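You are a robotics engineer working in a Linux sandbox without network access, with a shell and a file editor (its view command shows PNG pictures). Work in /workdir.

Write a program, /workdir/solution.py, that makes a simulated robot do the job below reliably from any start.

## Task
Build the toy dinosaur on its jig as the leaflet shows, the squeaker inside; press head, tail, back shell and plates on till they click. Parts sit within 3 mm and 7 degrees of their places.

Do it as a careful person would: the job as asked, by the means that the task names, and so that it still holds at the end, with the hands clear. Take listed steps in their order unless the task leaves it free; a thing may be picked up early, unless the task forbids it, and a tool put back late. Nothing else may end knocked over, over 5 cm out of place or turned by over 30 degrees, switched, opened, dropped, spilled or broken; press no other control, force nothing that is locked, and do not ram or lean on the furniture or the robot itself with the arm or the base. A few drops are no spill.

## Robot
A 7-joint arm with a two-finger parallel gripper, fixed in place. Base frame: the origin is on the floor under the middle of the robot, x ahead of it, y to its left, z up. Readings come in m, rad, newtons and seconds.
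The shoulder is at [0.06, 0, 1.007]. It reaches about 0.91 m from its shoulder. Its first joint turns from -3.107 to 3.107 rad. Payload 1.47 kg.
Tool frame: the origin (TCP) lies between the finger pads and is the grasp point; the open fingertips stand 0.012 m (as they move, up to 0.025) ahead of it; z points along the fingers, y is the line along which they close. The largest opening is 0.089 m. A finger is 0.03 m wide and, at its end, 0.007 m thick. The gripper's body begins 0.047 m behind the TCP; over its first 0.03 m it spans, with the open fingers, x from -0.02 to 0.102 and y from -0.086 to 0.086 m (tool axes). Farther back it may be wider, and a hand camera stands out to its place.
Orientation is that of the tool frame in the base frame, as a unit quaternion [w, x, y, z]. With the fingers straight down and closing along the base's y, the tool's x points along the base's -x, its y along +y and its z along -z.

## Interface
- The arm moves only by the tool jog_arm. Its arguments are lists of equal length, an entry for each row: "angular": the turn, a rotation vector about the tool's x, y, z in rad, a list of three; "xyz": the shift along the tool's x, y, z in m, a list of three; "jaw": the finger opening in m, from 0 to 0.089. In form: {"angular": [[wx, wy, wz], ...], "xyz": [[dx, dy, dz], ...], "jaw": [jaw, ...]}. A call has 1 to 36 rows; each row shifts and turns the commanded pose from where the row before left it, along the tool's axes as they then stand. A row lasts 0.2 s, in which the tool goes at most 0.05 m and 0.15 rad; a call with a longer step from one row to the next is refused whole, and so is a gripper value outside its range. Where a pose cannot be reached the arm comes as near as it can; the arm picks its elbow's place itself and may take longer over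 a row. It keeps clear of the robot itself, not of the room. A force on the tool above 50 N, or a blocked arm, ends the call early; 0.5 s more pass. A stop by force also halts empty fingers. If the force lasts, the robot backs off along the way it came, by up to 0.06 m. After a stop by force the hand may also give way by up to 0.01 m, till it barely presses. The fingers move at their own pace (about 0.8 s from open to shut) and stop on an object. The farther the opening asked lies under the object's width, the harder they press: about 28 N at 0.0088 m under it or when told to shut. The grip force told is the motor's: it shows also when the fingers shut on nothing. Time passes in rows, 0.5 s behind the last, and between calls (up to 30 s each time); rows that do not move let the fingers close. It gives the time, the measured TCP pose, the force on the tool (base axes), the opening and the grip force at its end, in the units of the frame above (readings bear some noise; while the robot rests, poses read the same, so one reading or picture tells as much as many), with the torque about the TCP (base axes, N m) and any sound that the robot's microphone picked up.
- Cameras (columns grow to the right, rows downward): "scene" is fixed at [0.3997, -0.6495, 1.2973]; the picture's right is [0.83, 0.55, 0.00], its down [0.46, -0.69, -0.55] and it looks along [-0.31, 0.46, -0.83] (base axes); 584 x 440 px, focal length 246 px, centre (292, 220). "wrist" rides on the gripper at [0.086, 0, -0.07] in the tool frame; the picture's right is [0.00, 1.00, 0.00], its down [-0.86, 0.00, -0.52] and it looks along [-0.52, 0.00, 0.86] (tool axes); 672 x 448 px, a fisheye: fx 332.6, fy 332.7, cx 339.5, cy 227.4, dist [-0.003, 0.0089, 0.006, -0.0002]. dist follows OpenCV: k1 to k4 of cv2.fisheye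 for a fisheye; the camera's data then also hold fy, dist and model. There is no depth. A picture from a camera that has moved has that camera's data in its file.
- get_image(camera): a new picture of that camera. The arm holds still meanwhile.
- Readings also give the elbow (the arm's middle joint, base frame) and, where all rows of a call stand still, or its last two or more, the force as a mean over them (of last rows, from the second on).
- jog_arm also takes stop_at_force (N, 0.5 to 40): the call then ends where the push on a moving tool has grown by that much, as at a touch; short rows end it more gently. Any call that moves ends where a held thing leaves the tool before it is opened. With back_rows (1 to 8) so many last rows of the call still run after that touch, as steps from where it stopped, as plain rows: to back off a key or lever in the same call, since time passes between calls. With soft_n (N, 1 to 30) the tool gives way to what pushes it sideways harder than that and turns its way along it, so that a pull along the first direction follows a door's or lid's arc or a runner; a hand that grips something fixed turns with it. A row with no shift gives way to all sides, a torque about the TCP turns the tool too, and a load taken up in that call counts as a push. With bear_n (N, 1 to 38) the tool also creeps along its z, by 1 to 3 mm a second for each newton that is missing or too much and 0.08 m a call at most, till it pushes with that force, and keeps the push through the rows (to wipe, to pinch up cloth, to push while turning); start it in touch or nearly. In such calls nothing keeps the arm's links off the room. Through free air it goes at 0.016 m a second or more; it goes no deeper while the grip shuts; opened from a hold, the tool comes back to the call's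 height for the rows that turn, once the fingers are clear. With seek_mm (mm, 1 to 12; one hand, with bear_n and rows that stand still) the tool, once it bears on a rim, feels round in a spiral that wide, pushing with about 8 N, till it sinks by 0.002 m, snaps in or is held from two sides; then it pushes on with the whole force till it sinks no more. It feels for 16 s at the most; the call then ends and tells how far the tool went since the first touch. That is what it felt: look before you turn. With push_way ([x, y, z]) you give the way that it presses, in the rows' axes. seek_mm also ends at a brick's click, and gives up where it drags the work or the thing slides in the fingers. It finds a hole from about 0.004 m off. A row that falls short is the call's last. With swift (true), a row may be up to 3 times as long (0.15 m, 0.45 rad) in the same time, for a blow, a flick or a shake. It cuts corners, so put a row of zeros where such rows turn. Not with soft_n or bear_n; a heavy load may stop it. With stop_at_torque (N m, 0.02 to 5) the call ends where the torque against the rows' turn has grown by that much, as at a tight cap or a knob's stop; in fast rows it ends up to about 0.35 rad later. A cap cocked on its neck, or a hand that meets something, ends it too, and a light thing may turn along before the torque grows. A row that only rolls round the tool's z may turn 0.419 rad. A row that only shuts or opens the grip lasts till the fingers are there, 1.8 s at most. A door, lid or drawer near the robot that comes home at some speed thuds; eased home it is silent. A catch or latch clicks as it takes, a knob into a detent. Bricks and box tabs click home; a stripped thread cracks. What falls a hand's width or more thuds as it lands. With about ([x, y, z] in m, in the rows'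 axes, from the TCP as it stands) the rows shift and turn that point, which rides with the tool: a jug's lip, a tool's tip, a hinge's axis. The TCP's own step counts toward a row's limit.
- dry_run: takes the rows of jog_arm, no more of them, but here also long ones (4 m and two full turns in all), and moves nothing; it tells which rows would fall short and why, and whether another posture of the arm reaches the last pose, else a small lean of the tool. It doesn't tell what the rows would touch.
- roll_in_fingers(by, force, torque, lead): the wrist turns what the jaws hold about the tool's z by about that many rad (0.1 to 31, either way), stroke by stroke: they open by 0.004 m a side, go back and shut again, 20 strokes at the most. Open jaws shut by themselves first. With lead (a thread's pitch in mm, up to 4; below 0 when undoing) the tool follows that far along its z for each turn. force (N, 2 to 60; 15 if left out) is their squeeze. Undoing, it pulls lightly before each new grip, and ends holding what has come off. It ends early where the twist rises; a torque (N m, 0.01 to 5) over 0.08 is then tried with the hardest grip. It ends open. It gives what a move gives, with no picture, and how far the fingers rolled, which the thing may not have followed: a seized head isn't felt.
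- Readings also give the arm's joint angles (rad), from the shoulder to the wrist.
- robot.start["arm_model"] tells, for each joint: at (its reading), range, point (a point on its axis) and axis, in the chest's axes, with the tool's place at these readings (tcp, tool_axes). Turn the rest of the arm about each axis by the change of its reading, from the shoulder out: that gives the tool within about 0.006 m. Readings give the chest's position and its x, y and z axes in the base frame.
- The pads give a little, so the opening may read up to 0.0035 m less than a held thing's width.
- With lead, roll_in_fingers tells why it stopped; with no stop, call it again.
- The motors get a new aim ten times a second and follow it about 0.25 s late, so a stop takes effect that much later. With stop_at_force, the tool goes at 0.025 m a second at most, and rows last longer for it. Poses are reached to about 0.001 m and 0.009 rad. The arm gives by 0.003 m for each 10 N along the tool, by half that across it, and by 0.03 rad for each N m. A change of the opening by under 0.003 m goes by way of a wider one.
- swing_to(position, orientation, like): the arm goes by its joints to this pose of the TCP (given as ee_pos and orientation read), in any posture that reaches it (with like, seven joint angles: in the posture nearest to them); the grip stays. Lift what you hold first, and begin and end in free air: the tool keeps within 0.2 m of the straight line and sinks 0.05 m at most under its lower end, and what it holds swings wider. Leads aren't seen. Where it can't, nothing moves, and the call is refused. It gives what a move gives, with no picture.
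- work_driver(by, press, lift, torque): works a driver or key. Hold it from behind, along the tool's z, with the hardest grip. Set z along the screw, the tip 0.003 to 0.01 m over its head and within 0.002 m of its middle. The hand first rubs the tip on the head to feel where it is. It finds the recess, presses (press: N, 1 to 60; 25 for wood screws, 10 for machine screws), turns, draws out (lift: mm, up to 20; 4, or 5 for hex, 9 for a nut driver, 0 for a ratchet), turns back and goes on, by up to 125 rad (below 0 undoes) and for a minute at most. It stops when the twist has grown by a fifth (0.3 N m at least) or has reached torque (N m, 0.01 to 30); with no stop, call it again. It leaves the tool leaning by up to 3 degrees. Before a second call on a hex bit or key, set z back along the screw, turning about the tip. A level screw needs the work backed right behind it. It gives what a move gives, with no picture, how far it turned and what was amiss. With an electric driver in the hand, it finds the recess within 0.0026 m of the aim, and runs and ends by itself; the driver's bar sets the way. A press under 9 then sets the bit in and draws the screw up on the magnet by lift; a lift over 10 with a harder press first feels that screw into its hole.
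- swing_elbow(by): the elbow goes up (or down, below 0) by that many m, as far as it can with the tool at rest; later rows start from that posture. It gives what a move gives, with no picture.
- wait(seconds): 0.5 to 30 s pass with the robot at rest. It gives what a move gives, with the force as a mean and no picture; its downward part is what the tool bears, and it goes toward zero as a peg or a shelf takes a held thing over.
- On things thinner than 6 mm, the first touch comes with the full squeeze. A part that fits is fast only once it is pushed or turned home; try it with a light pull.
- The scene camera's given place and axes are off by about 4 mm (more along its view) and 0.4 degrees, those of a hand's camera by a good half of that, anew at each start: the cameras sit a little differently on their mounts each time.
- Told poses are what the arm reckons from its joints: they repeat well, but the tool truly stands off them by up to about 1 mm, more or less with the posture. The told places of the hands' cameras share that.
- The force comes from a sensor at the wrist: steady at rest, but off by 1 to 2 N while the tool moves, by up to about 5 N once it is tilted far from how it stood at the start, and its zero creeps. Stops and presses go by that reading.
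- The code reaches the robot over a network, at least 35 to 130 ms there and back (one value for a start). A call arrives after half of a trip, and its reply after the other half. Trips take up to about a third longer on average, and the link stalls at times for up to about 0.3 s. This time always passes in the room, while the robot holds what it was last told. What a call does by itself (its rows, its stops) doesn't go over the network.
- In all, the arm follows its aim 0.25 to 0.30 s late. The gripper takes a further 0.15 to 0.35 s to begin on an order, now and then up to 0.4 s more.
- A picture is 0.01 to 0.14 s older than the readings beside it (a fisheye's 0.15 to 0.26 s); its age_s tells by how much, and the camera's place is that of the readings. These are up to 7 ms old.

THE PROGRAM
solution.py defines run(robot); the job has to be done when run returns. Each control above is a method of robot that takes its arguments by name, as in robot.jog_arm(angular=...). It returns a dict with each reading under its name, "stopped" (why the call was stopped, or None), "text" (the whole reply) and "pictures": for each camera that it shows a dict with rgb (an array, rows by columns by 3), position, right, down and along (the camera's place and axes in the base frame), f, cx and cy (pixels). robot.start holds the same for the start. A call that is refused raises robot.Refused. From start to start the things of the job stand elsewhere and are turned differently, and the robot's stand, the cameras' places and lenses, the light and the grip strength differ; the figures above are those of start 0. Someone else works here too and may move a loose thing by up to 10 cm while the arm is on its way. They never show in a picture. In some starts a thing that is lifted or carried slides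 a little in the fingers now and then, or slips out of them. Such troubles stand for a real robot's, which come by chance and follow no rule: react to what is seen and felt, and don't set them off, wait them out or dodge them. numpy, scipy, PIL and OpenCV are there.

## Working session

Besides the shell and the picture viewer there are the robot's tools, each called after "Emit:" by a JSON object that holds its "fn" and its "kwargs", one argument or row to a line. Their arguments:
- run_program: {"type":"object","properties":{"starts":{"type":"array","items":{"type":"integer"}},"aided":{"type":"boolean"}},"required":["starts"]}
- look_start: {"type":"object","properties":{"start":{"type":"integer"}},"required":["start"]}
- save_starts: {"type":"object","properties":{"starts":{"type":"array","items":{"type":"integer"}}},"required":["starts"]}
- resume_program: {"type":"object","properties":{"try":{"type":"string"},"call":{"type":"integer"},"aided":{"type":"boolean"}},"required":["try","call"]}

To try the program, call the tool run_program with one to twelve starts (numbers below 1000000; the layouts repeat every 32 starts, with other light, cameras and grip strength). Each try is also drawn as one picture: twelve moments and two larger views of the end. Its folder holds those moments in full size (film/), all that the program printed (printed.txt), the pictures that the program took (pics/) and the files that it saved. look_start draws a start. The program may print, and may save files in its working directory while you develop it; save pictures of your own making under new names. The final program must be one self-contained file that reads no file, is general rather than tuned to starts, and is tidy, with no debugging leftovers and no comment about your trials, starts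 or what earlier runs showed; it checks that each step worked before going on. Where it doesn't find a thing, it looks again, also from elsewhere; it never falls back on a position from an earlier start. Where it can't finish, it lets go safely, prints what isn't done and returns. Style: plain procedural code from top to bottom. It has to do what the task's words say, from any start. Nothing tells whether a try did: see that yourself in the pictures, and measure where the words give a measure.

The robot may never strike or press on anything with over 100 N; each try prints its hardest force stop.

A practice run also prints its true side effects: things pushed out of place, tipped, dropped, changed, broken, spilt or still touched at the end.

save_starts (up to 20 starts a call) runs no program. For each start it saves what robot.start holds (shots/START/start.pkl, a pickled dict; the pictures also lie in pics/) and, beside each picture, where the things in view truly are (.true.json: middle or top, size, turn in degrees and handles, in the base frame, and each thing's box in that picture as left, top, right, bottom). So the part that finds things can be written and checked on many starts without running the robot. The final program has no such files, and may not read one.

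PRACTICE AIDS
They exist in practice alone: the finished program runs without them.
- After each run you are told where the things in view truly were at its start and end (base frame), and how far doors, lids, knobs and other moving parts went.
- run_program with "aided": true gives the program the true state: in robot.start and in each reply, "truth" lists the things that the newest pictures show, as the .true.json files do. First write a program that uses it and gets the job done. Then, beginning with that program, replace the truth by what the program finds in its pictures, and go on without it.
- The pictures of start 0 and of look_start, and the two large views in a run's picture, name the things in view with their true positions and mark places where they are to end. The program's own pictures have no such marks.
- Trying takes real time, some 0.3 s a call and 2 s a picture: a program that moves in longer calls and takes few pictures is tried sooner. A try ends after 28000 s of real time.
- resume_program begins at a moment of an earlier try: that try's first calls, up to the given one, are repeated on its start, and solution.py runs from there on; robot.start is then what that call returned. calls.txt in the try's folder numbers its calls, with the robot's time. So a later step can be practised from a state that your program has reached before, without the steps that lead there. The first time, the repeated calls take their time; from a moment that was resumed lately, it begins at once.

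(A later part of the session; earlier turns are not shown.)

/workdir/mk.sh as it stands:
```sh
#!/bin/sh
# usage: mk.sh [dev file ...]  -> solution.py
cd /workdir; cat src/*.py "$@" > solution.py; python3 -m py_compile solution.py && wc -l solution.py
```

```bash
cd /workdir && cat src/j_handle.py src/z_run.py
```

```text
# ---------------------------------------------------------------- handling a part

def holding():
    return state["gap"] > 3 * MM


def narrowed(part):
    """How far the fingers have closed since they gripped the part, as they do where it slides down."""
    return part["gripped"] - state["gap"]


def has_stayed(part):
    """Whether a last picture from above still shows the part where it was seen; its pose is refined by that."""
    view, screens, doubt = take_view(), members(things("board", "tray") + toy()), [0.001] * 3 + [0.02] * 3
    shown = contour(part["shape"], part["T"], view, screens)["length"] > 40
    if shown and part["failures"] < 2 and fit(members([part]), [view], doubt, screens=screens)[1] < 0.4:
        return False
    part["T"] = fit(members([part]), state["last_views"] + [view], doubt, widths=(2, 1.5, 1, 1), screens=screens)[0] @ part["T"]
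    return True


def come_down(tool, opening):
    """Lowers the open fingers round a part; for a grip near the floor they feel for that. Returns the pose reached."""
    slide(shifted(tool, UP * (state["tool"][2, 3] - tool[2, 3])))
    room = floor_room(tool, opening)
    if slide(shifted(tool, UP * 4 * MM), stride=0.005, stop_at_force=5)["stopped"]:
        return None
    if room < 2.5 * MM and push_down(6 * MM + room, 3):
        error = floor_room(state["tool"], opening)
        if error > 3 * MM:
            return None
        tool = shifted(tool, UP * error)
        slide(tool, rest=1)
    elif slide(tool, stride=0.002, rest=1, stop_at_force=4)["stopped"] and state["tool"][2, 3] > tool[2, 3] + 2.5 * MM:
        return None
    return tool


def pick_up(part, grip, pick):
    """Grips a part and lifts it. Tells whether the hand holds it."""
    set_jaw(pick["opening"])
    before = middle_of(part)
    if not travel(pick["above"], pick["joints"]) or not has_stayed(part):
        return False
    tool = come_down(shifted(pick["tool"], middle_of(part) - before), pick["opening"])
    if tool is not None:
        if part["kind"] in PLATES and grip["style"]:
            set_jaw(grip["width"] - 2 * MM)
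        set_jaw(0)
        if abs(state["gap"] - grip["width"]) < max(2.5 * MM, 0.1 * grip["width"]):
            aside = (carry(inverse(state["tool"]) @ tool, grip["pinch"]) - grip["pinch"]) * [1, 0, 1]
            state["held"] = part
            part.update(in_hand=shifted(grip["in_hand"], aside), pinch=grip["pinch"], gripped=state["gap"])
        else:
            set_jaw(max(pick["opening"], state["gap"] + 6 * MM))
    slide(shifted(state["tool"], UP * 0.02), stride=0.008)
    slide(shifted(state["tool"], UP * (pick["above"][2, 3] - state["tool"][2, 3])))
    if state["held"] is None:
        part["history"] += (grip["name"],)
    return state["held"] is not None and holding()


def measure_in_hand(part, view, screens):
    """Finds the held part between the fingers, also where it has slid, swung or twisted. Returns how well it fits there."""
    T, across, pinch = state["tool"] @ part["in_hand"], state["tool"][:3, 1], carry(state["tool"], part["pinch"])
    level = unit(np.cross(UP, across))
    axes = np.column_stack([level, across, np.cross(level, across)])
    kind, down, best = part["kind"], axes[:, 2] * -np.sign(axes[2, 2]), (0.3, T)
    edgewise = kind in PLATES and abs(T[:3, 1] @ across) < 0.5
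    twists = (-0.24, -0.12, 0.12, 0.24) if edgewise or kind in ON_POSTS + SHELLS else ()
    twist_axis = T[:3, 1 if edgewise else 0 if kind in SHELLS else 2]
    swings = (-0.6, -0.45, -0.3, -0.15, 0.15, 0.3, 0.45, 0.6)
    rounds = ([(0, slid, 0, 0) for slid in (0, 3, 6, 9, 12)],
              [(0, slid, 0, 0) for slid in (-4, -8)] + [(aside, slid, 0, 0) for aside in (-8, -4, 4, 8) for slid in (0, 4, 8)]
              + [(0, slid, 0, twisted) for slid in (0, 4) for twisted in twists],
              [(0, slid, swung, 0) for slid in (0, 5, 10) for swung in swings],
              [(0, 0, swung, twisted) for swung in swings[2:6] for twisted in twists])
    for guessed in rounds:
        for aside, slid, swung, twisted in guessed:
            R = turn(swung * across + twisted * twist_axis)
            start = pose(pinch + (aside * level + slid * down) * MM, R) @ pose(-pinch) @ T
            odd = bool(aside or swung or twisted)
            moved = odd or slid != 0
            doubt = np.array([0.0008 + 0.001 * odd, 0.0004, 0.001 + 0.001 * moved, 0.008, 0.015 + 0.04 * moved, 0.015])
            if edgewise or twisted:
                doubt[[1, 3, 5]] += 0.0005, 0.04, 0.04
            motion, quality = fit([(part["shape"], start)], [view], doubt, axes, (5, 3, 2, 1.5, 1, 1), screens)
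            placed = carry(start @ inverse(T), pinch)
            strain = max(0, np.linalg.norm(carry(motion, placed) - placed) / MM - 1.5)
            sunk = abs((carry(motion, placed) - pinch) @ down) / MM if kind in PLATES and narrowed(part) < MM else 0
            unlikely = 0.05 * moved + 0.05 * odd + 0.08 * strain + 0.03 * max(0, sunk - 2.5)
            best = max(best, (quality - unlikely, motion @ start), key=lambda found: found[0])
        if best[0] > (0.56 if kind == "back" else 0.48):
            break
    part["in_hand"] = inverse(state["tool"]) @ best[1]
    return best[0]


def locate(group, views, screens):
    """How far things that are joined stand off from where they were taken to be; None if the views don't show them."""
    near, far = (5, 3, 2, 1.5, 1, 1), (16, 11, 7, 5, 3, 2, 1.5, 1, 1)
    for used, widths, doubt, least in ((group, near, 0.001, 0.5), (group, far, 0.008, 0.5), (group[:1], near, 0.001, 0.43)):
        others = members(thing for thing in toy() if not any(thing is other for other in used))
        spread = [doubt, doubt, 0.0006, 0.001, 0.001, 10 * doubt]
        motion, quality = fit(members(used), views, spread, widths=widths, screens=others + screens)
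        if quality > least:
            return motion
    return None


def aim(part, goal, bearers):
    """Measures the held part and its goal in one picture. Returns the goal as seen; None if either isn't where it should be.

    A belly shell that already has its head or tail on may hide the jig; the jig's known place has to do then.
    """
    view = take_view()
    if not holding():
        return None
    found = measure_in_hand(part, view, members(bearers)) > 0.4
    if not bearers:
        return goal
    if not found and narrowed(part) > 2.5 * MM:
        return None
    motion = locate(bearers, [view], [(part["shape"], state["tool"] @ part["in_hand"])])
    if motion is None:
        return goal if bearers[0]["kind"] == "jig" and filled(*ON_POSTS) else None
    return motion @ goal


def short_of(part, goal):
    """How far the held part is above its goal."""
    return (state["tool"] @ part["in_hand"])[2, 3] - goal[2, 3]


def hover(part, goal, height, aside=(0, 0)):
    """Brings the part over its goal, or a little aside (mm along and across the camera's line). Tells whether it was free to go."""
    across = unit(state["tool"][:3, 1] * [1, 1, 0])
    T = shifted(goal, UP * height + (aside[0] * np.cross(across, UP) + aside[1] * across) * MM) @ inverse(part["in_hand"])
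    if slide(T, stride=0.005, rest=1, stop_at_force=5)["stopped"]:
        slide(shifted(state["tool"], UP * 8 * MM), stride=0.004)
        return False
    return True


def push_in(part, goal, clicks):
    """Lowers the held part from just over its socket. Tells whether it went in. A head or tail is only started on its post."""
    (entry, inside), before = np.multiply(SOCKETS[part["kind"]][:2], MM), state["clicks"]
    if part["kind"] in ON_POSTS:
        push_down(short_of(part, goal) - LET_GO[part["kind"]][0][0] * MM, 4)
        return short_of(part, goal) < inside
    for force in (3, 5, 8):
        if not push_down(short_of(part, goal) + 9 * MM, force) or not holding():
            return False
        short = short_of(part, goal)
        if state["clicks"] > before and short < entry - 1.5 * MM:
            return True
        if short < 1.2 * MM and not clicks or force > 3 and short > inside:
            break
    return short < inside


def set_in(part, goal, seen, bearers):
    """Sets the held part into its socket, feeling round where it meets the rim. Returns its pose there, or None."""
    entry, clicks = SOCKETS[part["kind"]][0] * MM, part["kind"] in CLICKING and bearers[0]["kind"] != "board"
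    blocked = 0
    for aside in FEELERS:
        blocked += not hover(part, seen, entry + 6 * MM)
        again = aim(part, goal, bearers)
        if not holding() or blocked > 2:
            break
        seen = seen if again is None else again
        if hover(part, seen, entry + 4 * MM, aside) and push_in(part, seen, clicks):
            return seen
        slide(shifted(state["tool"], UP * max(0, entry + 6 * MM - short_of(part, seen))), stride=0.004)
    return None


def let_go(part, T, opening, away):
    """Opens the fingers and draws the hand away, out of reach of the part."""
    set_jaw(max(opening, state["gap"] + 4.5 * MM))
    state["held"], part["T"], part["sure"], part["fitted"] = None, T, False, False
    slide(shifted(state["tool"], away), stride=0.008)
    rise()


def deliver(part, place, bearers):
    """Carries the held part to where it goes, sets it there and lets go. Tells whether all that went well."""
    seen = aim(part, place["goal"], bearers) if travel(place["above"], place["joints"]) and holding() else None
    if seen is None:
        return False
    hover(part, seen, short_of(part, seen))
    if bearers:
        seen = set_in(part, place["goal"], seen, bearers)
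    elif hover(part, seen, 16 * MM):
        push_down(short_of(part, seen) + 12 * MM, 2.5)
    if seen is None or not holding():
        return False
    let_go(part, seen, place["opening"], UP * 0.02 if bearers else -0.03 * state["tool"][:3, 2])
    return True


def give_up(part):
    """Frees the hand after a move that went wrong: it sets the part down (and returns True), or notes where it fell."""
    if holding():
        rise()
        measure_in_hand(part, take_view(), [])
        spot, grip = free_spots(part)[0], {"in_hand": part["in_hand"], "width": state["gap"]}
        for R in (np.eye(3), part["T"][:3, :3], (state["tool"] @ part["in_hand"])[:3, :3]):
            place = holding() and plan_place(part, grip, set_down(part, R, spot), site(spot, part, True), state["joints"], 20)
            if place and deliver(part, place, []):
                return True
    if holding() and push_down(0.2, 3):
        let_go(part, state["tool"] @ part["in_hand"], 0, UP * 0.02)
        return True
    print(f"The {part['kind']} has slipped out of the fingers.")
    part["T"] = state["tool"] @ part["in_hand"]
    state.update(held=None, things=things(but=[part]), lost_at=np.append(middle_of(part)[:2], state["table_height"] + 0.015))
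    slide(shifted(state["tool"], UP * 0.02))
    rise()
    return False


def approach(plan, height):
    """Brings the shut fingertips to a height over the place that they are to touch. Tells whether nothing was in the way."""
    set_jaw(0)
    return (travel(plan["above"], plan["joints"])
            and not slide(shifted(plan["tool"], UP * height), stride=0.005, stop_at_force=4)["stopped"])


def stroke_over(part, plan):
    """Rolls or draws a part along under the shut fingertips."""
    if approach(plan, 6 * MM) and push_down(12 * MM, 3):
        slide(shifted(state["tool"], plan["stroke"]), stride=0.0012, bear_n=4, push_way=(-state["tool"][2, :3]).tolist())
    rise()
    part.update(sure=False, fitted=False, looks=0, failures=0, history=part["history"] + ("stroke",))
    state.update(last_seen=None, upset=over_jig(middle_of(part)))


def press(part):
    """Presses a part home with the shut fingertips, harder each time, till it clicks."""
    plan, before = plan_press(part), state["clicks"]
    forces = (3, 6, 9, 12, 16) if part["kind"] in ON_POSTS + ("back", "large plate") else (3, 6)
    for force in forces if plan and approach(plan, 12 * MM) else ():
        if not push_down(state["tool"][2, 3] - plan["tool"][2, 3] + 9 * MM, force) or state["clicks"] != before:
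            break
    rise()


# ---------------------------------------------------------------- the job

def set_up(robot):
    note(robot.start)
    picture = robot.start["pictures"]["wrist"]
    state.update(robot=robot, jaw=WIDE_OPEN, mount_fix=np.eye(4), mat=mat_colour(picture["rgb"]), calibrated=False,
                 shapes=build_shapes(), things=[], held=None, last_seen=None, last_views=[], lost_at=None, upset=False,
                 arm={name: np.array(value) for name, value in robot.start["arm_model"].items()},
                 chest=np.array(robot.start["chest position"]), mount=inverse(state["tool"]) @ told_camera(picture))
    state["shoulder"] = state["chest"] + state["arm"]["point"][0]
    state["table_height"] = state["shoulder"][2] - SHOULDER_HEIGHT
    state["places"] = [{"step": step, "kind": kind, "on": bearer, "offset": flat_pose(x * MM, y * MM, z * MM, np.radians(yaw)),
                        "part": None, "failures": 0} for step, kind, bearer, x, y, z, yaw in PLACES]


def survey():
    """Finds the table, what stands on it and which way the jig points, and corrects the camera on the jig."""
    for _ in range(3):
        views = first_look()
        if not views:
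            break
        find_big_things(views)
        near = []
        for tilts in ((0,), (0,), (0,), (0.6, -0.4, 0.35)) if things("jig") else ():
            near += filter(None, [look_at(things("jig")[0]["T"][:3, 3], near, 0.22, tilts)])
        if len(near) > 1 and calibrate(near):
            for view in views + near:
                view["open"] = open_pixels(view)
            jig = things("jig")[0]
            jig["T"] = right_way_round("jig", jig["T"], near)[0]
            for thing in things("tray", "board", "leaflet"):
                thing["T"] = fit_flat(thing["kind"], thing["T"], views)[0]
            find_parts(views, state["table"][:3, 3], 0.72, False)
            return True
        state["mount_fix"] = np.eye(4)
    return False


def searches(kind):
    """Ever wider ways to look for a part that isn't where it was; each turn of the loop does one."""
    set_jaw(WIDE_OPEN)
    yield find_parts(overview(travel), state["table"][:3, 3], 0.72, False)
    for x, y in ((0, 0.07), (0.09, 0.03), (0, -0.07), (-0.09, -0.03)):
        yield inspect(carry(things("jig")[0]["T"], [x, y, 0.025]), kind, 0.1)
    depth, width = state["table_size"] - 0.13
    for x in np.linspace(-depth, depth, 3):
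        for y in np.linspace(-width, width, 5):
            yield inspect(carry(state["table"], [x, y, 0.015]), kind, 0.17)


def promise(thing, kind):
    """How much a loose thing is worth going to for a part of this kind; one that lies on the jig comes first."""
    near_jig = thing["quality"] > 0.6 and over_jig(middle_of(thing))
    return (thing["likeness"].get(kind, 0) + (thing["kind"] == kind) * (0.3 + 0.8 * near_jig) + 0.1 * (thing is state["last_seen"])
            + (0.2 if thing["sure"] else -0.1 * thing["looks"]) - 0.25 * thing["failures"])


def find(kind):
    """A loose part of this kind, just seen from close by; None if there is none to be found."""
    wider, least, colour = searches(kind), 0.55, state["shapes"][kind]["colour"]
    for _ in range(70):
        if state["lost_at"] is not None:
            point, state["lost_at"] = state["lost_at"], None
            inspect(point, kind, 0.16)
            state["last_seen"] = None
        likely = [thing for thing in loose(*PARTS_BY_COLOUR[colour]) if not thing["sure"] and thing["looks"] == 0
                  or thing["kind"] == kind and (thing["looks"] < 2 or thing["fitted"] and thing["quality"] > least)]
        if not likely:
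            if next(wider, False) is False:
                if least == 0:
                    break
                least = 0
            continue
        part = max(likely, key=lambda thing: promise(thing, kind))
        if part is state["last_seen"] and part["kind"] == kind and (part["sure"] or part["looks"] > 1):
            return part
        point, known = middle_of(part), part["sure"] or not part["fitted"] and part["quality"] > 0.55
        part["fitted"] = False
        seen = inspect(point, kind)
        if seen is None or np.linalg.norm(middle_of(seen) - point) > 0.03:
            part["looks"] += 1
            state["lost_at"] = point if known else None
    return None


def bearers_of(place):
    """What a place is on, with the parts already built beside it."""
    beside = [other["part"] for other in state["places"] if other["on"] == place["on"] and other["part"] and other is not place]
    return [thing for thing in toy() if thing["kind"] == place["on"]] + beside


def borne(place):
    return any(thing["kind"] == place["on"] for thing in toy())


def goal_of(place):
    return bearers_of(place)[0]["T"] @ place["offset"]


def filled(*kinds):
    return [place for place in state["places"] if place["part"] and (not kinds or place["kind"] in kinds)]


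def all_clicked():
    return state["clicks"] >= len(filled(*CLICKING))


def look_over(point, bearers, screens):
    """Two pictures of a point on the toy. The toy's pose is corrected by what they show of the bearers."""
    set_jaw(WIDE_OPEN)
    views = []
    for _ in range(2):
        views += filter(None, [look_at(point, views, 0.18)])
    motion = locate(bearers, views, screens)
    for thing in toy() if motion is not None else ():
        thing["T"] = motion @ thing["T"]
    return views


def colour_shown(shape, T, views, screens):
    """The share of a part's outline that has the part's colour just inside it."""
    inside = [np.zeros(1)]
    for view in views:
        line = contour(shape, T, view, screens)
        inside.append(sample(view["maps"][shape["colour"]], line["uv"] - 3 * line["normal"])[line["outline"]])
    return np.concatenate(inside).mean()


def sits(part, place, views):
    """How a part sits: "home", "near" enough to be pressed home, or "away". Its pose is brought up to date."""
    kind, shape, goal = part["kind"], part["shape"], goal_of(place)
    screens, sway, found = members(thing for thing in toy() if thing is not part), 0.002 / shape["radius"], []
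    for high in (0, 3, 7):
        start = shifted(goal, UP * high * MM)
        motion, quality = fit([(shape, start)], views, [0.002] * 3 + [sway] * 3, widths=(5, 3, 2, 1.5, 1, 1), screens=screens)
        found.append((quality - 0.01 * high, motion @ start))
    quality, T = max(found, key=lambda match: match[0])
    off = (carry(T, shape["middle"]) - carry(goal, shape["middle"])) / MM
    askew = lean(inverse(goal) @ T) if kind in ROUND else np.linalg.norm(turn_vector(inverse(goal) @ T))
    slack = 2 if kind in CLICKING else 1
    if (quality < 0.45 or np.linalg.norm(off[:2]) > 2.5 * slack or abs(off[2]) > 9 or askew > 0.2 * slack
            or colour_shown(shape, T, views, screens) < 0.3 or kind in MARKS and mark_seen(kind, T, views) < -0.5 and not part["built"]):
        return "away"
    part["T"] = flat_pose(*T[:3, 3], heading(T))
    return "home" if np.linalg.norm(off) < 2.3 and askew < 0.09 else "near"


def check(place):
    """Looks at a part in its place and presses it where it isn't home. One that is elsewhere counts as loose again."""
    part = place["part"]
    for presses in range(3):
        verdict = sits(part, place, look_over(middle_of(part), bearers_of(place), members([part])))
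        if verdict == "home" or verdict == "near" and part["kind"] in CLICKING and all_clicked():
            return
        if verdict == "away" and presses:
            break
        if verdict == "near" and presses < 2:
            press(part)
    place.update(part=None, failures=place["failures"] + 1)
    part.update(built=False, sure=False, fitted=False, looks=0)
    state.update(lost_at=middle_of(part), upset=True)


def occupy(place, part):
    """Counts a part as built in, presses it till it clicks and checks it. Parts that rode along on it keep their places."""
    place["part"], part["built"] = part, True
    for rider in filled():
        if rider["step"] > place["step"] and borne(rider):
            rider["part"]["T"] = goal_of(rider)
    if part["kind"] in CLICKING and not all_clicked():
        press(part)
    check(place)


def look_over_toy():
    jig, top = things("jig")[0], max(thing["T"][2, 3] for thing in toy())
    return look_over(np.append(jig["T"][:2, 3], top + 0.015), [jig], [])


def after_fall(kind):
    """Looks whether a part has fallen onto the toy, or even into its place."""
    views = look_over_toy()
    for place in [place for place in state["places"] if place["kind"] == kind and place["part"] is None and borne(place)]:
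        part = new_thing(kind, goal_of(place))
        if sits(part, place, views) != "away":
            state["things"].append(part)
            state["lost_at"] = None
            return occupy(place, part)
    if any(part["kind"] == kind and part["sure"] and over_jig(middle_of(part))
           for part in find_parts(views, middle_of(things("jig")[0]), 0.13, True, kind)):
        state["lost_at"] = None


def review(step):
    """Checks all that can be seen of the toy as far as it is built, since one part may have disturbed another."""
    views, state["upset"] = look_over_toy(), False
    for place in filled():
        shown = place["step"] <= step and borne(place) and not filled(COVERED_BY.get(place["kind"]))
        if shown and sits(place["part"], place, views) != "home":
            check(place)
    for place in filled(*CLICKING)[::-1]:
        if place["step"] == step and not all_clicked():
            press(place["part"])


def move(part, plan, bearers):
    """Carries a part as planned. Tells whether it got there; the hand is empty afterward in any case."""
    state.update(last_seen=None, upset=on_toy(part))
    if pick_up(part, plan["grip"], plan["pick"]) and deliver(part, plan["place"], bearers):
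        if "stop" in plan:
            part.update(history=part["history"] + (plan["stop"],), failures=-1, looks=0)
        return True
    part["failures"] += 1
    if state["held"]:
        state["upset"] = True
        if not give_up(part):
            after_fall(part["kind"])
    return False


def make_room(place):
    """Sets aside the plates that would be out of reach once a head or a tail hangs over them."""
    def shaded(part):
        return shade.query(skin_of(part)[:, :2])[0].min() < 18 * MM

    shade = cKDTree(carry(goal_of(place), state["shapes"][place["kind"]]["skin"])[:, :2])
    for point, kind in [(middle_of(part), part["kind"]) for part in loose(*PLATES) if shaded(part)]:
        for _ in range(3):
            part = inspect(point, kind)
            plan = part and shaded(part) and plan_step(part, [])
            if not plan or move(part, plan, plan["bearers"]):
                break


def fill(places):
    """Makes one move toward filling one of these places, which all take the same kind of part."""
    part = find(places[0]["kind"])
    if part and state["upset"] and not on_toy(part):
        return review(places[0]["step"])
    plan = part and plan_for(part, [goal_of(place) for place in places])
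    if plan and "stroke" in plan:
        places[0]["failures"] += 0.25
        return stroke_over(part, plan)
    state.update(last_seen=None, clicks=min(state["clicks"], len(filled(*CLICKING))))
    if not plan:
        places[0]["failures"] += 1 if part else MOST_FAILURES
        if part:
            part["failures"] += 1
            state["things"] = things(but=[thing for thing in loose() if over_jig(middle_of(thing)) and thing is not part])
        return
    place = min(places, key=lambda place: np.linalg.norm(goal_of(place)[:3, 3] - plan["place"]["goal"][:3, 3]))
    if not move(part, plan, plan.get("bearers", bearers_of(place))):
        place["failures"] += 1
    elif "stop" in plan:
        place["failures"] += 0.25
    else:
        occupy(place, part)


def build():
    """Fills the places in the leaflet's order. The toy is reviewed after each step of several parts."""
    for _ in range(MOST_MOVES):
        empty = [place for place in state["places"] if place["part"] is None]
        if not empty or empty[0]["failures"] >= MOST_FAILURES:
            return
        places = [place for place in state["places"] if place["step"] == empty[0]["step"]]
        try:
            if empty[0]["kind"] in ON_POSTS:
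                make_room(empty[0])
            fill([place for place in empty if place is empty[0] or place["kind"] == empty[0]["kind"] == "leg"])
            if (len(places) > 1 or state["upset"]) and all(place["part"] for place in places):
                review(empty[0]["step"])
        except state["robot"].Refused:
            empty[0]["failures"] += 1
            if state["held"]:
                give_up(state["held"])


def run(robot):
    set_up(robot)
    if not survey():
        print("Not done: the jig was not found.")
        return
    build()
    set_jaw(WIDE_OPEN)
    travel(*overlook(bearing(state["tool"][:3, 3]), 0.5))
    missing = [place["kind"] for place in state["places"] if place["part"] is None]
    if missing:
        print("Not done, not in place:", ", ".join(missing))
    elif not all_clicked():
        print("All parts are in place, but not every click was heard.")
    else:
        print("The dinosaur is built.")
```

```bash
cd /workdir && rm -rf src_v8 && cp -r src src_v8 && ./mk.sh dev/trace.py && wc -l solution.py
```

```text
2357 solution.py
2357 solution.py
```

Emit:
{"fn": "run_program", "kwargs": {
  "starts": [460,461,462,463,464,465,466,467,468,469,470,471]
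}}

```text
start 460: the program ran to its end; ended at 833 s after 576 calls; force stops 0; side effects: none; picture: runs/043_start460/film.png
truly, at the start (base frame, m): figure jig middle [0.46, -0.145, 0.75], turned -90.0 degrees; cream belly shell middle [0.313, 0.175, 0.759], turned 78.0 degrees; dinosaur leg middle [0.544, -0.316, 0.76], turned -120.0 degrees; dinosaur leg middle [0.337, -0.137, 0.754], turned -136.0 degrees; dinosaur leg middle [0.603, -0.276, 0.754], turned -61.0 degrees; dinosaur leg middle [0.416, -0.412, 0.76], turned -79.0 degrees; black squeaker middle [0.636, -0.399, 0.752], turned 87.0 degrees; dinosaur head middle [0.321, -0.078, 0.755], turned 9.0 degrees; dinosaur tail middle [0.636, 0.15, 0.755], turned -102.0 degrees; teal back shell middle [0.486, 0.256, 0.765], turned -157.0 degrees; small red back plate middle [0.621, -0.211, 0.754], turned -127.0 degrees; medium red back plate middle [0.554, -0.259, 0.758], turned -92.0 degrees; large red back plate middle [0.518, -0.405, 0.769], turned -90.0 degrees; medium red back plate middle [0.474, -0.46, 0.764], turned 38.0 degrees; small red back plate middle [0.501, -0.588, 0.754], turned 142.0 degrees; white parts board middle [0.46, -0.405, 0.749], turned -90.0 degrees
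truly, at the end (base frame, m): figure jig middle [0.46, -0.145, 0.75], turned -90.0 degrees; cream belly shell middle [0.46, -0.146, 0.791], turned -90.0 degrees; dinosaur leg middle [0.441, -0.179, 0.768], turned -165.0 degrees; dinosaur leg middle [0.445, -0.111, 0.768], turned -105.0 degrees; dinosaur head middle [0.461, -0.073, 0.809], turned -90.0 degrees; dinosaur tail middle [0.461, -0.221, 0.809], turned -90.0 degrees; teal back shell middle [0.46, -0.145, 0.824], turned 90.0 degrees; small red back plate middle [0.46, -0.189, 0.847], turned -90.0 degrees; medium red back plate middle [0.46, -0.168, 0.853], turned -89.0 degrees; large red back plate middle [0.46, -0.145, 0.856], turned -90.0 degrees; medium red back plate middle [0.461, -0.122, 0.853], turned -90.0 degrees; small red back plate middle [0.461, -0.101, 0.847], turned 90.0 degrees; tray of dinosaur shells middle [0.472, 0.154, 0.747], turned -88.0 degrees; dinosaur leaflet middle [0.809, -0.189, 0.873], turned -79.0 degrees
The dinosaur is built.

start 461: the program ran to its end; ended at 972 s after 654 calls; force stops 0; side effects: none; picture: runs/043_start461/film.png
truly, at the start (base frame, m): figure jig middle [0.485, 0.182, 0.75], turned 41.0 degrees; cream belly shell middle [0.393, 0.291, 0.762], turned 80.0 degrees; dinosaur leg middle [0.577, 0.079, 0.757], turned -26.0 degrees; dinosaur leg middle [0.767, 0.01, 0.76], turned 109.0 degrees; dinosaur leg middle [0.635, 0.312, 0.754], turned 33.0 degrees; dinosaur leg middle [0.645, 0.23, 0.754], turned 45.0 degrees; black squeaker middle [0.828, 0.118, 0.752], turned -176.0 degrees; dinosaur head middle [0.37, 0.431, 0.759], turned 72.0 degrees; dinosaur tail middle [0.215, 0.371, 0.755], turned -128.0 degrees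; teal back shell middle [0.559, 0.451, 0.761], turned 139.0 degrees; small red back plate middle [0.777, 0.27, 0.754], turned 108.0 degrees; medium red back plate middle [0.573, 0.297, 0.758], turned -76.0 degrees; large red back plate middle [0.759, 0.115, 0.769], turned -45.0 degrees; medium red back plate middle [0.566, 0.038, 0.758], turned 2.0 degrees; tray of dinosaur shells middle [0.329, 0.463, 0.747], turned -45.0 degrees
truly, at the end (base frame, m): figure jig middle [0.485, 0.182, 0.75], turned 41.0 degrees; cream belly shell middle [0.485, 0.182, 0.791], turned 41.0 degrees; dinosaur leg middle [0.523, 0.19, 0.768], turned -73.0 degrees; dinosaur leg middle [0.469, 0.148, 0.768], turned 60.0 degrees; dinosaur head middle [0.43, 0.134, 0.809], turned 41.0 degrees; dinosaur tail middle [0.541, 0.231, 0.809], turned 41.0 degrees; teal back shell middle [0.485, 0.182, 0.824], turned -139.0 degrees; small red back plate middle [0.452, 0.153, 0.847], turned -138.0 degrees; medium red back plate middle [0.502, 0.197, 0.853], turned -139.0 degrees; large red back plate middle [0.485, 0.182, 0.856], turned 42.0 degrees; medium red back plate middle [0.467, 0.167, 0.853], turned 41.0 degrees; small red back plate middle [0.518, 0.211, 0.847], turned -139.0 degrees
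The medium plate has slipped out of the fingers.
The dinosaur is built.

start 462: the program ran to its end; ended at 777 s after 573 calls; force stops 0; side effects: none; picture: runs/043_start462/film.png
truly, at the start (base frame, m): figure jig middle [0.46, -0.095, 0.75], turned -90.0 degrees; cream belly shell middle [0.388, 0.124, 0.763], turned 12.0 degrees; dinosaur leg middle [0.364, -0.15, 0.754], turned -127.0 degrees; dinosaur leg middle [0.533, -0.237, 0.754], turned -155.0 degrees; dinosaur leg middle [0.581, -0.028, 0.754], turned 65.0 degrees; dinosaur leg middle [0.602, -0.242, 0.754], turned -45.0 degrees; black squeaker middle [0.479, -0.233, 0.752], turned -85.0 degrees; dinosaur head middle [0.301, 0.248, 0.755], turned 70.0 degrees; dinosaur tail middle [0.642, 0.258, 0.755], turned 131.0 degrees; teal back shell middle [0.457, 0.288, 0.766], turned -111.0 degrees; small red back plate middle [0.485, -0.326, 0.76], turned -109.0 degrees; large red back plate middle [0.518, -0.355, 0.769], turned -90.0 degrees; medium red back plate middle [0.581, -0.538, 0.758], turned -80.0 degrees; small red back plate middle [0.469, -0.395, 0.76], turned -143.0 degrees; white parts board middle [0.46, -0.355, 0.749], turned -90.0 degrees
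truly, at the end (base frame, m): figure jig middle [0.46, -0.095, 0.75], turned -90.0 degrees; cream belly shell middle [0.461, -0.096, 0.791], turned -90.0 degrees; dinosaur leg middle [0.445, -0.061, 0.768], turned -94.0 degrees; dinosaur head middle [0.46, -0.023, 0.809], turned -89.0 degrees; dinosaur tail middle [0.461, -0.17, 0.809], turned -89.0 degrees; teal back shell middle [0.461, -0.095, 0.824], turned 90.0 degrees; small red back plate middle [0.46, -0.051, 0.847], turned 90.0 degrees; medium red back plate middle [0.461, -0.072, 0.853], turned -90.0 degrees; large red back plate middle [0.461, -0.095, 0.856], turned -90.0 degrees; medium red back plate middle [0.461, -0.118, 0.853], turned 91.0 degrees; small red back plate middle [0.461, -0.139, 0.847], turned -90.0 degrees; dinosaur leaflet middle [0.803, -0.139, 0.873], turned -84.0 degrees; white parts board middle [0.46, -0.355, 0.749], turned -90.0 degrees
The dinosaur is built.

start 463: the program ran to its end; ended at 1086 s after 753 calls; force stops 0; side effects: none; picture: runs/043_start463/film.png
truly, at the start (base frame, m): figure jig middle [0.415, 0.23, 0.75], turned 96.0 degrees; cream belly shell middle [0.113, 0.514, 0.762], turned -113.0 degrees; dinosaur leg middle [0.674, 0.349, 0.754], turned -151.0 degrees; dinosaur leg middle [0.609, 0.231, 0.754], turned 119.0 degrees; dinosaur leg middle [0.539, 0.31, 0.754], turned -162.0 degrees; dinosaur leg middle [0.776, 0.193, 0.754], turned -58.0 degrees; black squeaker middle [0.718, 0.011, 0.758], turned -132.0 degrees; dinosaur head middle [0.58, 0.413, 0.755], turned 144.0 degrees; dinosaur tail middle [0.493, 0.499, 0.755], turned 165.0 degrees; teal back shell middle [0.257, 0.582, 0.765], turned -51.0 degrees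; small red back plate middle [0.704, 0.226, 0.747], turned -170.0 degrees; medium red back plate middle [0.727, 0.299, 0.758], turned 49.0 degrees; large red back plate middle [0.723, 0.15, 0.769], turned -45.0 degrees; medium red back plate middle [0.557, 0.033, 0.758], turned 170.0 degrees; small red back plate middle [0.677, 0.088, 0.76], turned 174.0 degrees; white parts board middle [0.682, 0.109, 0.749], turned -45.0 degrees
truly, at the end (base frame, m): figure jig middle [0.415, 0.23, 0.75], turned 96.0 degrees; cream belly shell middle [0.415, 0.229, 0.791], turned 96.0 degrees; dinosaur leg middle [0.393, 0.261, 0.768], turned 173.0 degrees; dinosaur head middle [0.422, 0.157, 0.809], turned 96.0 degrees; dinosaur tail middle [0.407, 0.304, 0.809], turned 96.0 degrees; teal back shell middle [0.415, 0.229, 0.824], turned -84.0 degrees; small red back plate middle [0.41, 0.273, 0.847], turned 97.0 degrees; medium red back plate middle [0.412, 0.252, 0.853], turned -84.0 degrees; large red back plate middle [0.415, 0.229, 0.856], turned 96.0 degrees; medium red back plate middle [0.417, 0.206, 0.853], turned -85.0 degrees; small red back plate middle [0.42, 0.185, 0.847], turned -84.0 degrees
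The small plate has slipped out of the fingers.
The dinosaur is built.

start 464: the program ran to its end; ended at 826 s after 572 calls; force stops 0; side effects: none; picture: runs/043_start464/film.png
truly, at the start (base frame, m): figure jig middle [0.455, -0.08, 0.75], turned 3.0 degrees; cream belly shell middle [0.592, 0.097, 0.759], turned 88.0 degrees; dinosaur leg middle [0.567, -0.342, 0.754], turned -26.0 degrees; dinosaur leg middle [0.47, -0.273, 0.76], turned -116.0 degrees; dinosaur leg middle [0.404, 0.044, 0.754], turned 29.0 degrees; dinosaur leg middle [0.583, -0.591, 0.754], turned -166.0 degrees; black squeaker middle [0.629, -0.201, 0.752], turned -106.0 degrees; dinosaur head middle [0.315, 0.177, 0.755], turned 152.0 degrees; dinosaur tail middle [0.331, 0.311, 0.755], turned 83.0 degrees; teal back shell middle [0.463, 0.326, 0.765], turned 28.0 degrees; small red back plate middle [0.637, -0.347, 0.754], turned -155.0 degrees; medium red back plate middle [0.54, -0.252, 0.764], turned -27.0 degrees; large red back plate middle [0.518, -0.305, 0.769], turned -90.0 degrees; medium red back plate middle [0.401, -0.509, 0.758], turned -77.0 degrees; small red back plate middle [0.47, -0.369, 0.76], turned -161.0 degrees; white parts board middle [0.46, -0.305, 0.749], turned -90.0 degrees
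truly, at the end (base frame, m): figure jig middle [0.455, -0.08, 0.75], turned 4.0 degrees; cream belly shell middle [0.455, -0.08, 0.791], turned 4.0 degrees; dinosaur leg middle [0.487, -0.059, 0.768], turned -41.0 degrees; dinosaur leg middle [0.42, -0.067, 0.768], turned 7.0 degrees; dinosaur head middle [0.382, -0.085, 0.809], turned 4.0 degrees; dinosaur tail middle [0.529, -0.075, 0.809], turned 4.0 degrees; teal back shell middle [0.454, -0.08, 0.824], turned 4.0 degrees; small red back plate middle [0.498, -0.077, 0.847], turned 5.0 degrees; medium red back plate middle [0.477, -0.079, 0.853], turned 5.0 degrees; large red back plate middle [0.454, -0.08, 0.856], turned 4.0 degrees; medium red back plate middle [0.431, -0.082, 0.853], turned 4.0 degrees; small red back plate middle [0.41, -0.083, 0.847], turned -176.0 degrees; dinosaur leaflet middle [0.787, -0.03, 0.873], turned -84.0 degrees; white parts board middle [0.46, -0.305, 0.749], turned -90.0 degrees
The dinosaur is built.

start 465: the program ran to its end; ended at 818 s after 590 calls; force stops 0; side effects: none; picture: runs/043_start465/film.png
truly, at the start (base frame, m): figure jig middle [0.494, -0.148, 0.75], turned -93.0 degrees; cream belly shell middle [0.353, 0.222, 0.763], turned -5.0 degrees; dinosaur leg middle [0.319, -0.437, 0.754], turned 164.0 degrees; dinosaur leg middle [0.617, -0.423, 0.754], turned 164.0 degrees; dinosaur leg middle [0.345, -0.244, 0.754], turned 115.0 degrees; dinosaur leg middle [0.4, -0.257, 0.754], turned -155.0 degrees; black squeaker middle [0.578, -0.472, 0.752], turned -53.0 degrees; dinosaur head middle [0.392, 0.053, 0.759], turned 76.0 degrees; dinosaur tail middle [0.381, -0.107, 0.755], turned 80.0 degrees; teal back shell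 middle [0.505, 0.19, 0.765], turned -93.0 degrees; small red back plate middle [0.358, -0.354, 0.747], turned 141.0 degrees; medium red back plate middle [0.646, -0.336, 0.758], turned 85.0 degrees; large red back plate middle [0.518, -0.405, 0.769], turned -90.0 degrees; medium red back plate middle [0.632, -0.473, 0.758], turned -138.0 degrees; small red back plate middle [0.511, -0.591, 0.754], turned -47.0 degrees; white parts board middle [0.46, -0.405, 0.749], turned -90.0 degrees
truly, at the end (base frame, m): figure jig middle [0.494, -0.148, 0.75], turned -93.0 degrees; cream belly shell middle [0.494, -0.148, 0.791], turned -93.0 degrees; dinosaur leg middle [0.481, -0.113, 0.768], turned -158.0 degrees; dinosaur leg middle [0.473, -0.18, 0.768], turned -124.0 degrees; dinosaur head middle [0.498, -0.075, 0.809], turned -93.0 degrees; dinosaur tail middle [0.49, -0.222, 0.809], turned -93.0 degrees; teal back shell middle [0.494, -0.147, 0.824], turned 87.0 degrees; small red back plate middle [0.492, -0.191, 0.847], turned 87.0 degrees; medium red back plate middle [0.496, -0.124, 0.853], turned 88.0 degrees; large red back plate middle [0.494, -0.147, 0.856], turned -93.0 degrees; medium red back plate middle [0.493, -0.17, 0.853], turned -96.0 degrees; small red back plate middle [0.497, -0.103, 0.847], turned -93.0 degrees; dinosaur leaflet middle [0.809, -0.128, 0.873], turned -99.0 degrees
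The dinosaur is built.

start 466: the program ran to its end; ended at 1114 s after 769 calls; force stops 0; side effects: none; picture: runs/043_start466/film.png
truly, at the start (base frame, m): figure jig middle [0.448, 0.079, 0.75], turned 3.0 degrees; cream belly shell middle [0.297, 0.378, 0.762], turned -118.0 degrees; dinosaur leg middle [0.289, 0.022, 0.754], turned -151.0 degrees; dinosaur leg middle [0.581, -0.38, 0.754], turned 41.0 degrees; dinosaur leg middle [0.299, 0.104, 0.754], turned 97.0 degrees; dinosaur leg middle [0.268, -0.176, 0.754], turned 167.0 degrees; black squeaker middle [0.351, -0.042, 0.752], turned 139.0 degrees; dinosaur head middle [0.47, 0.411, 0.759], turned 55.0 degrees; dinosaur tail middle [0.252, 0.246, 0.755], turned 59.0 degrees; teal back shell middle [0.658, 0.45, 0.761], turned 124.0 degrees; small red back plate middle [0.48, -0.09, 0.745], turned 33.0 degrees; medium red back plate middle [0.637, -0.239, 0.758], turned -98.0 degrees; large red back plate middle [0.468, -0.205, 0.769], turned -90.0 degrees; medium red back plate middle [0.513, -0.292, 0.745], turned 119.0 degrees; small red back plate middle [0.538, -0.411, 0.754], turned 103.0 degrees; tray of dinosaur shells middle [0.41, 0.345, 0.747], turned -90.0 degrees
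truly, at the end (base frame, m): figure jig middle [0.448, 0.079, 0.75], turned 3.0 degrees; cream belly shell middle [0.448, 0.079, 0.791], turned 3.0 degrees; dinosaur leg middle [0.413, 0.092, 0.768], turned -140.0 degrees; dinosaur leg middle [0.481, 0.1, 0.768], turned 98.0 degrees; dinosaur head middle [0.376, 0.074, 0.809], turned 5.0 degrees; dinosaur tail middle [0.523, 0.083, 0.809], turned 3.0 degrees; teal back shell middle [0.448, 0.079, 0.824], turned 3.0 degrees; small red back plate middle [0.404, 0.076, 0.847], turned 3.0 degrees; medium red back plate middle [0.425, 0.077, 0.853], turned 4.0 degrees; large red back plate middle [0.448, 0.079, 0.856], turned 4.0 degrees; medium red back plate middle [0.471, 0.08, 0.853], turned 3.0 degrees; small red back plate middle [0.492, 0.081, 0.847], turned 3.0 degrees; dinosaur leaflet middle [0.741, 0.09, 0.873], turned -92.0 degrees; tray of dinosaur shells middle [0.41, 0.345, 0.747], turned -90.0 degrees
The dinosaur is built.

start 467: the program ran to its end; ended at 915 s after 609 calls; force stops 0; side effects: none; picture: runs/043_start467/film.png
truly, at the start (base frame, m): figure jig middle [0.46, -0.095, 0.75], turned -90.0 degrees; cream belly shell middle [0.406, 0.188, 0.763], turned -90.0 degrees; dinosaur leg middle [0.498, -0.598, 0.754], turned -70.0 degrees; dinosaur leg middle [0.483, -0.502, 0.754], turned 145.0 degrees; dinosaur leg middle [0.641, -0.247, 0.754], turned -108.0 degrees; dinosaur leg middle [0.645, -0.508, 0.754], turned -91.0 degrees; black squeaker middle [0.575, -0.043, 0.752], turned -131.0 degrees; dinosaur head middle [0.342, -0.169, 0.755], turned 46.0 degrees; dinosaur tail middle [0.398, 0.29, 0.759], turned -174.0 degrees; teal back shell middle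 [0.501, 0.257, 0.765], turned -92.0 degrees; small red back plate middle [0.487, -0.238, 0.754], turned 135.0 degrees; medium red back plate middle [0.638, -0.172, 0.758], turned 161.0 degrees; large red back plate middle [0.518, -0.355, 0.769], turned -90.0 degrees; medium red back plate middle [0.538, -0.527, 0.758], turned -88.0 degrees; small red back plate middle [0.593, -0.5, 0.754], turned -122.0 degrees; white parts board middle [0.46, -0.355, 0.749], turned -90.0 degrees
truly, at the end (base frame, m): figure jig middle [0.46, -0.095, 0.75], turned -90.0 degrees; cream belly shell middle [0.46, -0.095, 0.791], turned -90.0 degrees; dinosaur head middle [0.46, -0.022, 0.809], turned -90.0 degrees; dinosaur tail middle [0.46, -0.17, 0.809], turned -90.0 degrees; teal back shell middle [0.46, -0.094, 0.824], turned 90.0 degrees; small red back plate middle [0.46, -0.05, 0.847], turned 91.0 degrees; medium red back plate middle [0.46, -0.071, 0.853], turned 90.0 degrees; large red back plate middle [0.46, -0.094, 0.856], turned -90.0 degrees; medium red back plate middle [0.46, -0.117, 0.853], turned 91.0 degrees; small red back plate middle [0.46, -0.138, 0.847], turned 91.0 degrees; dinosaur leaflet middle [0.776, -0.109, 0.873], turned -91.0 degrees; white parts board middle [0.46, -0.355, 0.749], turned -90.0 degrees
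The dinosaur is built.

start 468: the program ran to its end; ended at 1041 s after 729 calls; force stops 0; side effects: none; picture: runs/043_start468/film.png
truly, at the start (base frame, m): figure jig middle [0.524, -0.099, 0.75], turned 78.0 degrees; cream belly shell middle [0.615, 0.11, 0.759], turned 83.0 degrees; dinosaur leg middle [0.633, -0.515, 0.754], turned -84.0 degrees; dinosaur leg middle [0.675, -0.337, 0.754], turned 177.0 degrees; dinosaur leg middle [0.394, -0.398, 0.76], turned 163.0 degrees; dinosaur leg middle [0.573, -0.405, 0.754], turned 143.0 degrees; black squeaker middle [0.342, -0.115, 0.752], turned -73.0 degrees; dinosaur head middle [0.321, -0.045, 0.755], turned -176.0 degrees; dinosaur tail middle [0.303, 0.178, 0.755], turned -138.0 degrees; teal back shell middle [0.631, 0.294, 0.761], turned -92.0 degrees; small red back plate middle [0.447, -0.229, 0.754], turned 60.0 degrees; medium red back plate middle [0.411, -0.211, 0.758], turned -44.0 degrees; large red back plate middle [0.518, -0.355, 0.769], turned -90.0 degrees; medium red back plate middle [0.475, -0.399, 0.764], turned -44.0 degrees; small red back plate middle [0.657, -0.575, 0.754], turned -155.0 degrees; white parts board middle [0.46, -0.355, 0.749], turned -90.0 degrees
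truly, at the end (base frame, m): figure jig middle [0.524, -0.099, 0.75], turned 78.0 degrees; cream belly shell middle [0.524, -0.099, 0.791], turned 78.0 degrees; dinosaur leg middle [0.512, -0.062, 0.768], turned -12.0 degrees; dinosaur leg middle [0.501, -0.129, 0.768], turned -155.0 degrees; dinosaur head middle [0.507, -0.17, 0.809], turned 77.0 degrees; dinosaur tail middle [0.54, -0.026, 0.809], turned 77.0 degrees; teal back shell middle [0.524, -0.1, 0.824], turned -102.0 degrees; small red back plate middle [0.514, -0.142, 0.847], turned -103.0 degrees; medium red back plate middle [0.528, -0.077, 0.853], turned 78.0 degrees; large red back plate middle [0.524, -0.1, 0.856], turned 78.0 degrees; medium red back plate middle [0.519, -0.122, 0.853], turned 78.0 degrees; small red back plate middle [0.533, -0.057, 0.847], turned -102.0 degrees; dinosaur leaflet middle [0.799, -0.051, 0.873], turned -99.0 degrees; white parts board middle [0.46, -0.356, 0.749], turned -90.0 degrees
The dinosaur is built.

start 469: the program ran to its end; ended at 997 s after 680 calls; force stops 0; side effects: none; picture: runs/043_start469/film.png
truly, at the start (base frame, m): figure jig middle [0.461, 0.177, 0.75], turned -118.0 degrees; cream belly shell middle [0.144, 0.416, 0.762], turned 41.0 degrees; dinosaur leg middle [0.561, 0.318, 0.754], turned 38.0 degrees; dinosaur leg middle [0.587, 0.066, 0.76], turned -17.0 degrees; dinosaur leg middle [0.758, 0.133, 0.754], turned 85.0 degrees; dinosaur leg middle [0.726, -0.112, 0.754], turned 55.0 degrees; black squeaker middle [0.695, 0.282, 0.752], turned -158.0 degrees; dinosaur head middle [0.499, 0.457, 0.755], turned -47.0 degrees; dinosaur tail middle [0.354, 0.337, 0.759], turned -46.0 degrees; teal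 back shell middle [0.253, 0.454, 0.765], turned 132.0 degrees; small red back plate middle [0.644, 0.043, 0.76], turned -165.0 degrees; medium red back plate middle [0.576, 0.129, 0.758], turned 137.0 degrees; large red back plate middle [0.723, 0.08, 0.769], turned -45.0 degrees; medium red back plate middle [0.922, 0.112, 0.758], turned -101.0 degrees; small red back plate middle [0.793, 0.077, 0.754], turned 143.0 degrees; white parts board middle [0.682, 0.039, 0.749], turned -45.0 degrees
truly, at the end (base frame, m): figure jig middle [0.461, 0.177, 0.75], turned -118.0 degrees; cream belly shell middle [0.461, 0.176, 0.791], turned -118.0 degrees; dinosaur leg middle [0.428, 0.155, 0.768], turned 15.0 degrees; dinosaur leg middle [0.463, 0.214, 0.768], turned -41.0 degrees; dinosaur head middle [0.495, 0.24, 0.809], turned -118.0 degrees; dinosaur tail middle [0.425, 0.11, 0.809], turned -119.0 degrees; teal back shell middle [0.461, 0.176, 0.824], turned 62.0 degrees; small red back plate middle [0.482, 0.215, 0.847], turned 60.0 degrees; medium red back plate middle [0.45, 0.156, 0.853], turned 62.0 degrees; large red back plate middle [0.461, 0.176, 0.856], turned -118.0 degrees; medium red back plate middle [0.472, 0.196, 0.853], turned 61.0 degrees; small red back plate middle [0.44, 0.137, 0.847], turned -118.0 degrees
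The medium plate has slipped out of the fingers.
The dinosaur is built.

start 470: the program ran to its end; ended at 931 s after 665 calls; force stops 0; side effects: none; picture: runs/043_start470/film.png
truly, at the start (base frame, m): figure jig middle [0.369, -0.009, 0.75], turned -159.0 degrees; cream belly shell middle [0.418, 0.433, 0.763], turned 134.0 degrees; dinosaur leg middle [0.331, -0.199, 0.754], turned -74.0 degrees; dinosaur leg middle [0.688, -0.348, 0.754], turned 167.0 degrees; dinosaur leg middle [0.573, -0.344, 0.754], turned 59.0 degrees; dinosaur leg middle [0.318, -0.144, 0.754], turned 47.0 degrees; black squeaker middle [0.562, -0.067, 0.752], turned 120.0 degrees; dinosaur head middle [0.589, 0.009, 0.755], turned -4.0 degrees; dinosaur tail middle [0.307, 0.171, 0.755], turned -118.0 degrees; teal back shell middle [0.538, 0.355, 0.765], turned -87.0 degrees; small red back plate middle [0.612, -0.199, 0.754], turned -141.0 degrees; medium red back plate middle [0.476, -0.213, 0.764], turned -160.0 degrees; large red back plate middle [0.518, -0.305, 0.769], turned -90.0 degrees; medium red back plate middle [0.436, -0.398, 0.764], turned -69.0 degrees; small red back plate middle [0.456, -0.359, 0.76], turned -36.0 degrees; white parts board middle [0.46, -0.305, 0.749], turned -90.0 degrees
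truly, at the end (base frame, m): figure jig middle [0.369, -0.009, 0.75], turned -159.0 degrees; cream belly shell middle [0.368, -0.009, 0.791], turned -159.0 degrees; dinosaur leg middle [0.395, 0.018, 0.768], turned -111.0 degrees; dinosaur leg middle [0.344, -0.039, 0.768], turned -59.0 degrees; dinosaur leg middle [0.406, -0.011, 0.768], turned 81.0 degrees; dinosaur leg middle [0.33, -0.004, 0.768], turned 41.0 degrees; dinosaur head middle [0.436, 0.017, 0.809], turned -158.0 degrees; dinosaur tail middle [0.298, -0.036, 0.809], turned -159.0 degrees; teal back shell middle [0.369, -0.009, 0.824], turned -159.0 degrees; small red back plate middle [0.328, -0.025, 0.847], turned 20.0 degrees; medium red back plate middle [0.39, -0.001, 0.853], turned -160.0 degrees; large red back plate middle [0.369, -0.009, 0.856], turned 22.0 degrees; medium red back plate middle [0.347, -0.017, 0.853], turned 21.0 degrees; small red back plate middle [0.41, 0.006, 0.847], turned 21.0 degrees; dinosaur leaflet middle [0.765, -0.073, 0.873], turned -93.0 degrees; white parts board middle [0.46, -0.305, 0.749], turned -90.0 degrees
The head has slipped out of the fingers.
The back has slipped out of the fingers.
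The dinosaur is built.

start 471: the program ran to its end; ended at 902 s after 680 calls; force stops 0; side effects: none; picture: runs/043_start471/film.png
truly, at the start (base frame, m): figure jig middle [0.421, -0.077, 0.75], turned -71.0 degrees; cream belly shell middle [0.335, 0.379, 0.761], turned 7.0 degrees; dinosaur leg middle [0.463, -0.254, 0.76], turned 127.0 degrees; dinosaur leg middle [0.455, -0.495, 0.754], turned 47.0 degrees; dinosaur leg middle [0.532, -0.558, 0.754], turned 135.0 degrees; dinosaur leg middle [0.34, -0.315, 0.754], turned -93.0 degrees; black squeaker middle [0.382, -0.403, 0.758], turned 162.0 degrees; dinosaur head middle [0.653, 0.241, 0.755], turned -57.0 degrees; dinosaur tail middle [0.409, 0.248, 0.759], turned 113.0 degrees; teal back shell middle [0.482, 0.296, 0.765], turned 100.0 degrees; small red back plate middle [0.601, -0.2, 0.754], turned 24.0 degrees; medium red back plate middle [0.566, -0.128, 0.758], turned -29.0 degrees; large red back plate middle [0.518, -0.305, 0.769], turned -90.0 degrees; medium red back plate middle [0.507, -0.501, 0.758], turned 52.0 degrees; small red back plate middle [0.704, -0.56, 0.754], turned 14.0 degrees; white parts board middle [0.46, -0.305, 0.749], turned -90.0 degrees
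truly, at the end (base frame, m): figure jig middle [0.421, -0.077, 0.75], turned -71.0 degrees; cream belly shell middle [0.421, -0.077, 0.791], turned -71.0 degrees; dinosaur leg middle [0.414, -0.115, 0.768], turned -161.0 degrees; dinosaur head middle [0.396, -0.009, 0.809], turned -70.0 degrees; dinosaur tail middle [0.445, -0.148, 0.809], turned -71.0 degrees; teal back shell middle [0.42, -0.077, 0.824], turned -71.0 degrees; small red back plate middle [0.702, -0.556, 0.749], turned 177.0 degrees; white parts board middle [0.46, -0.305, 0.749], turned -90.0 degrees
The head has slipped out of the fingers.
The small plate has slipped out of the fingers.
Not done, not in place: small plate
```

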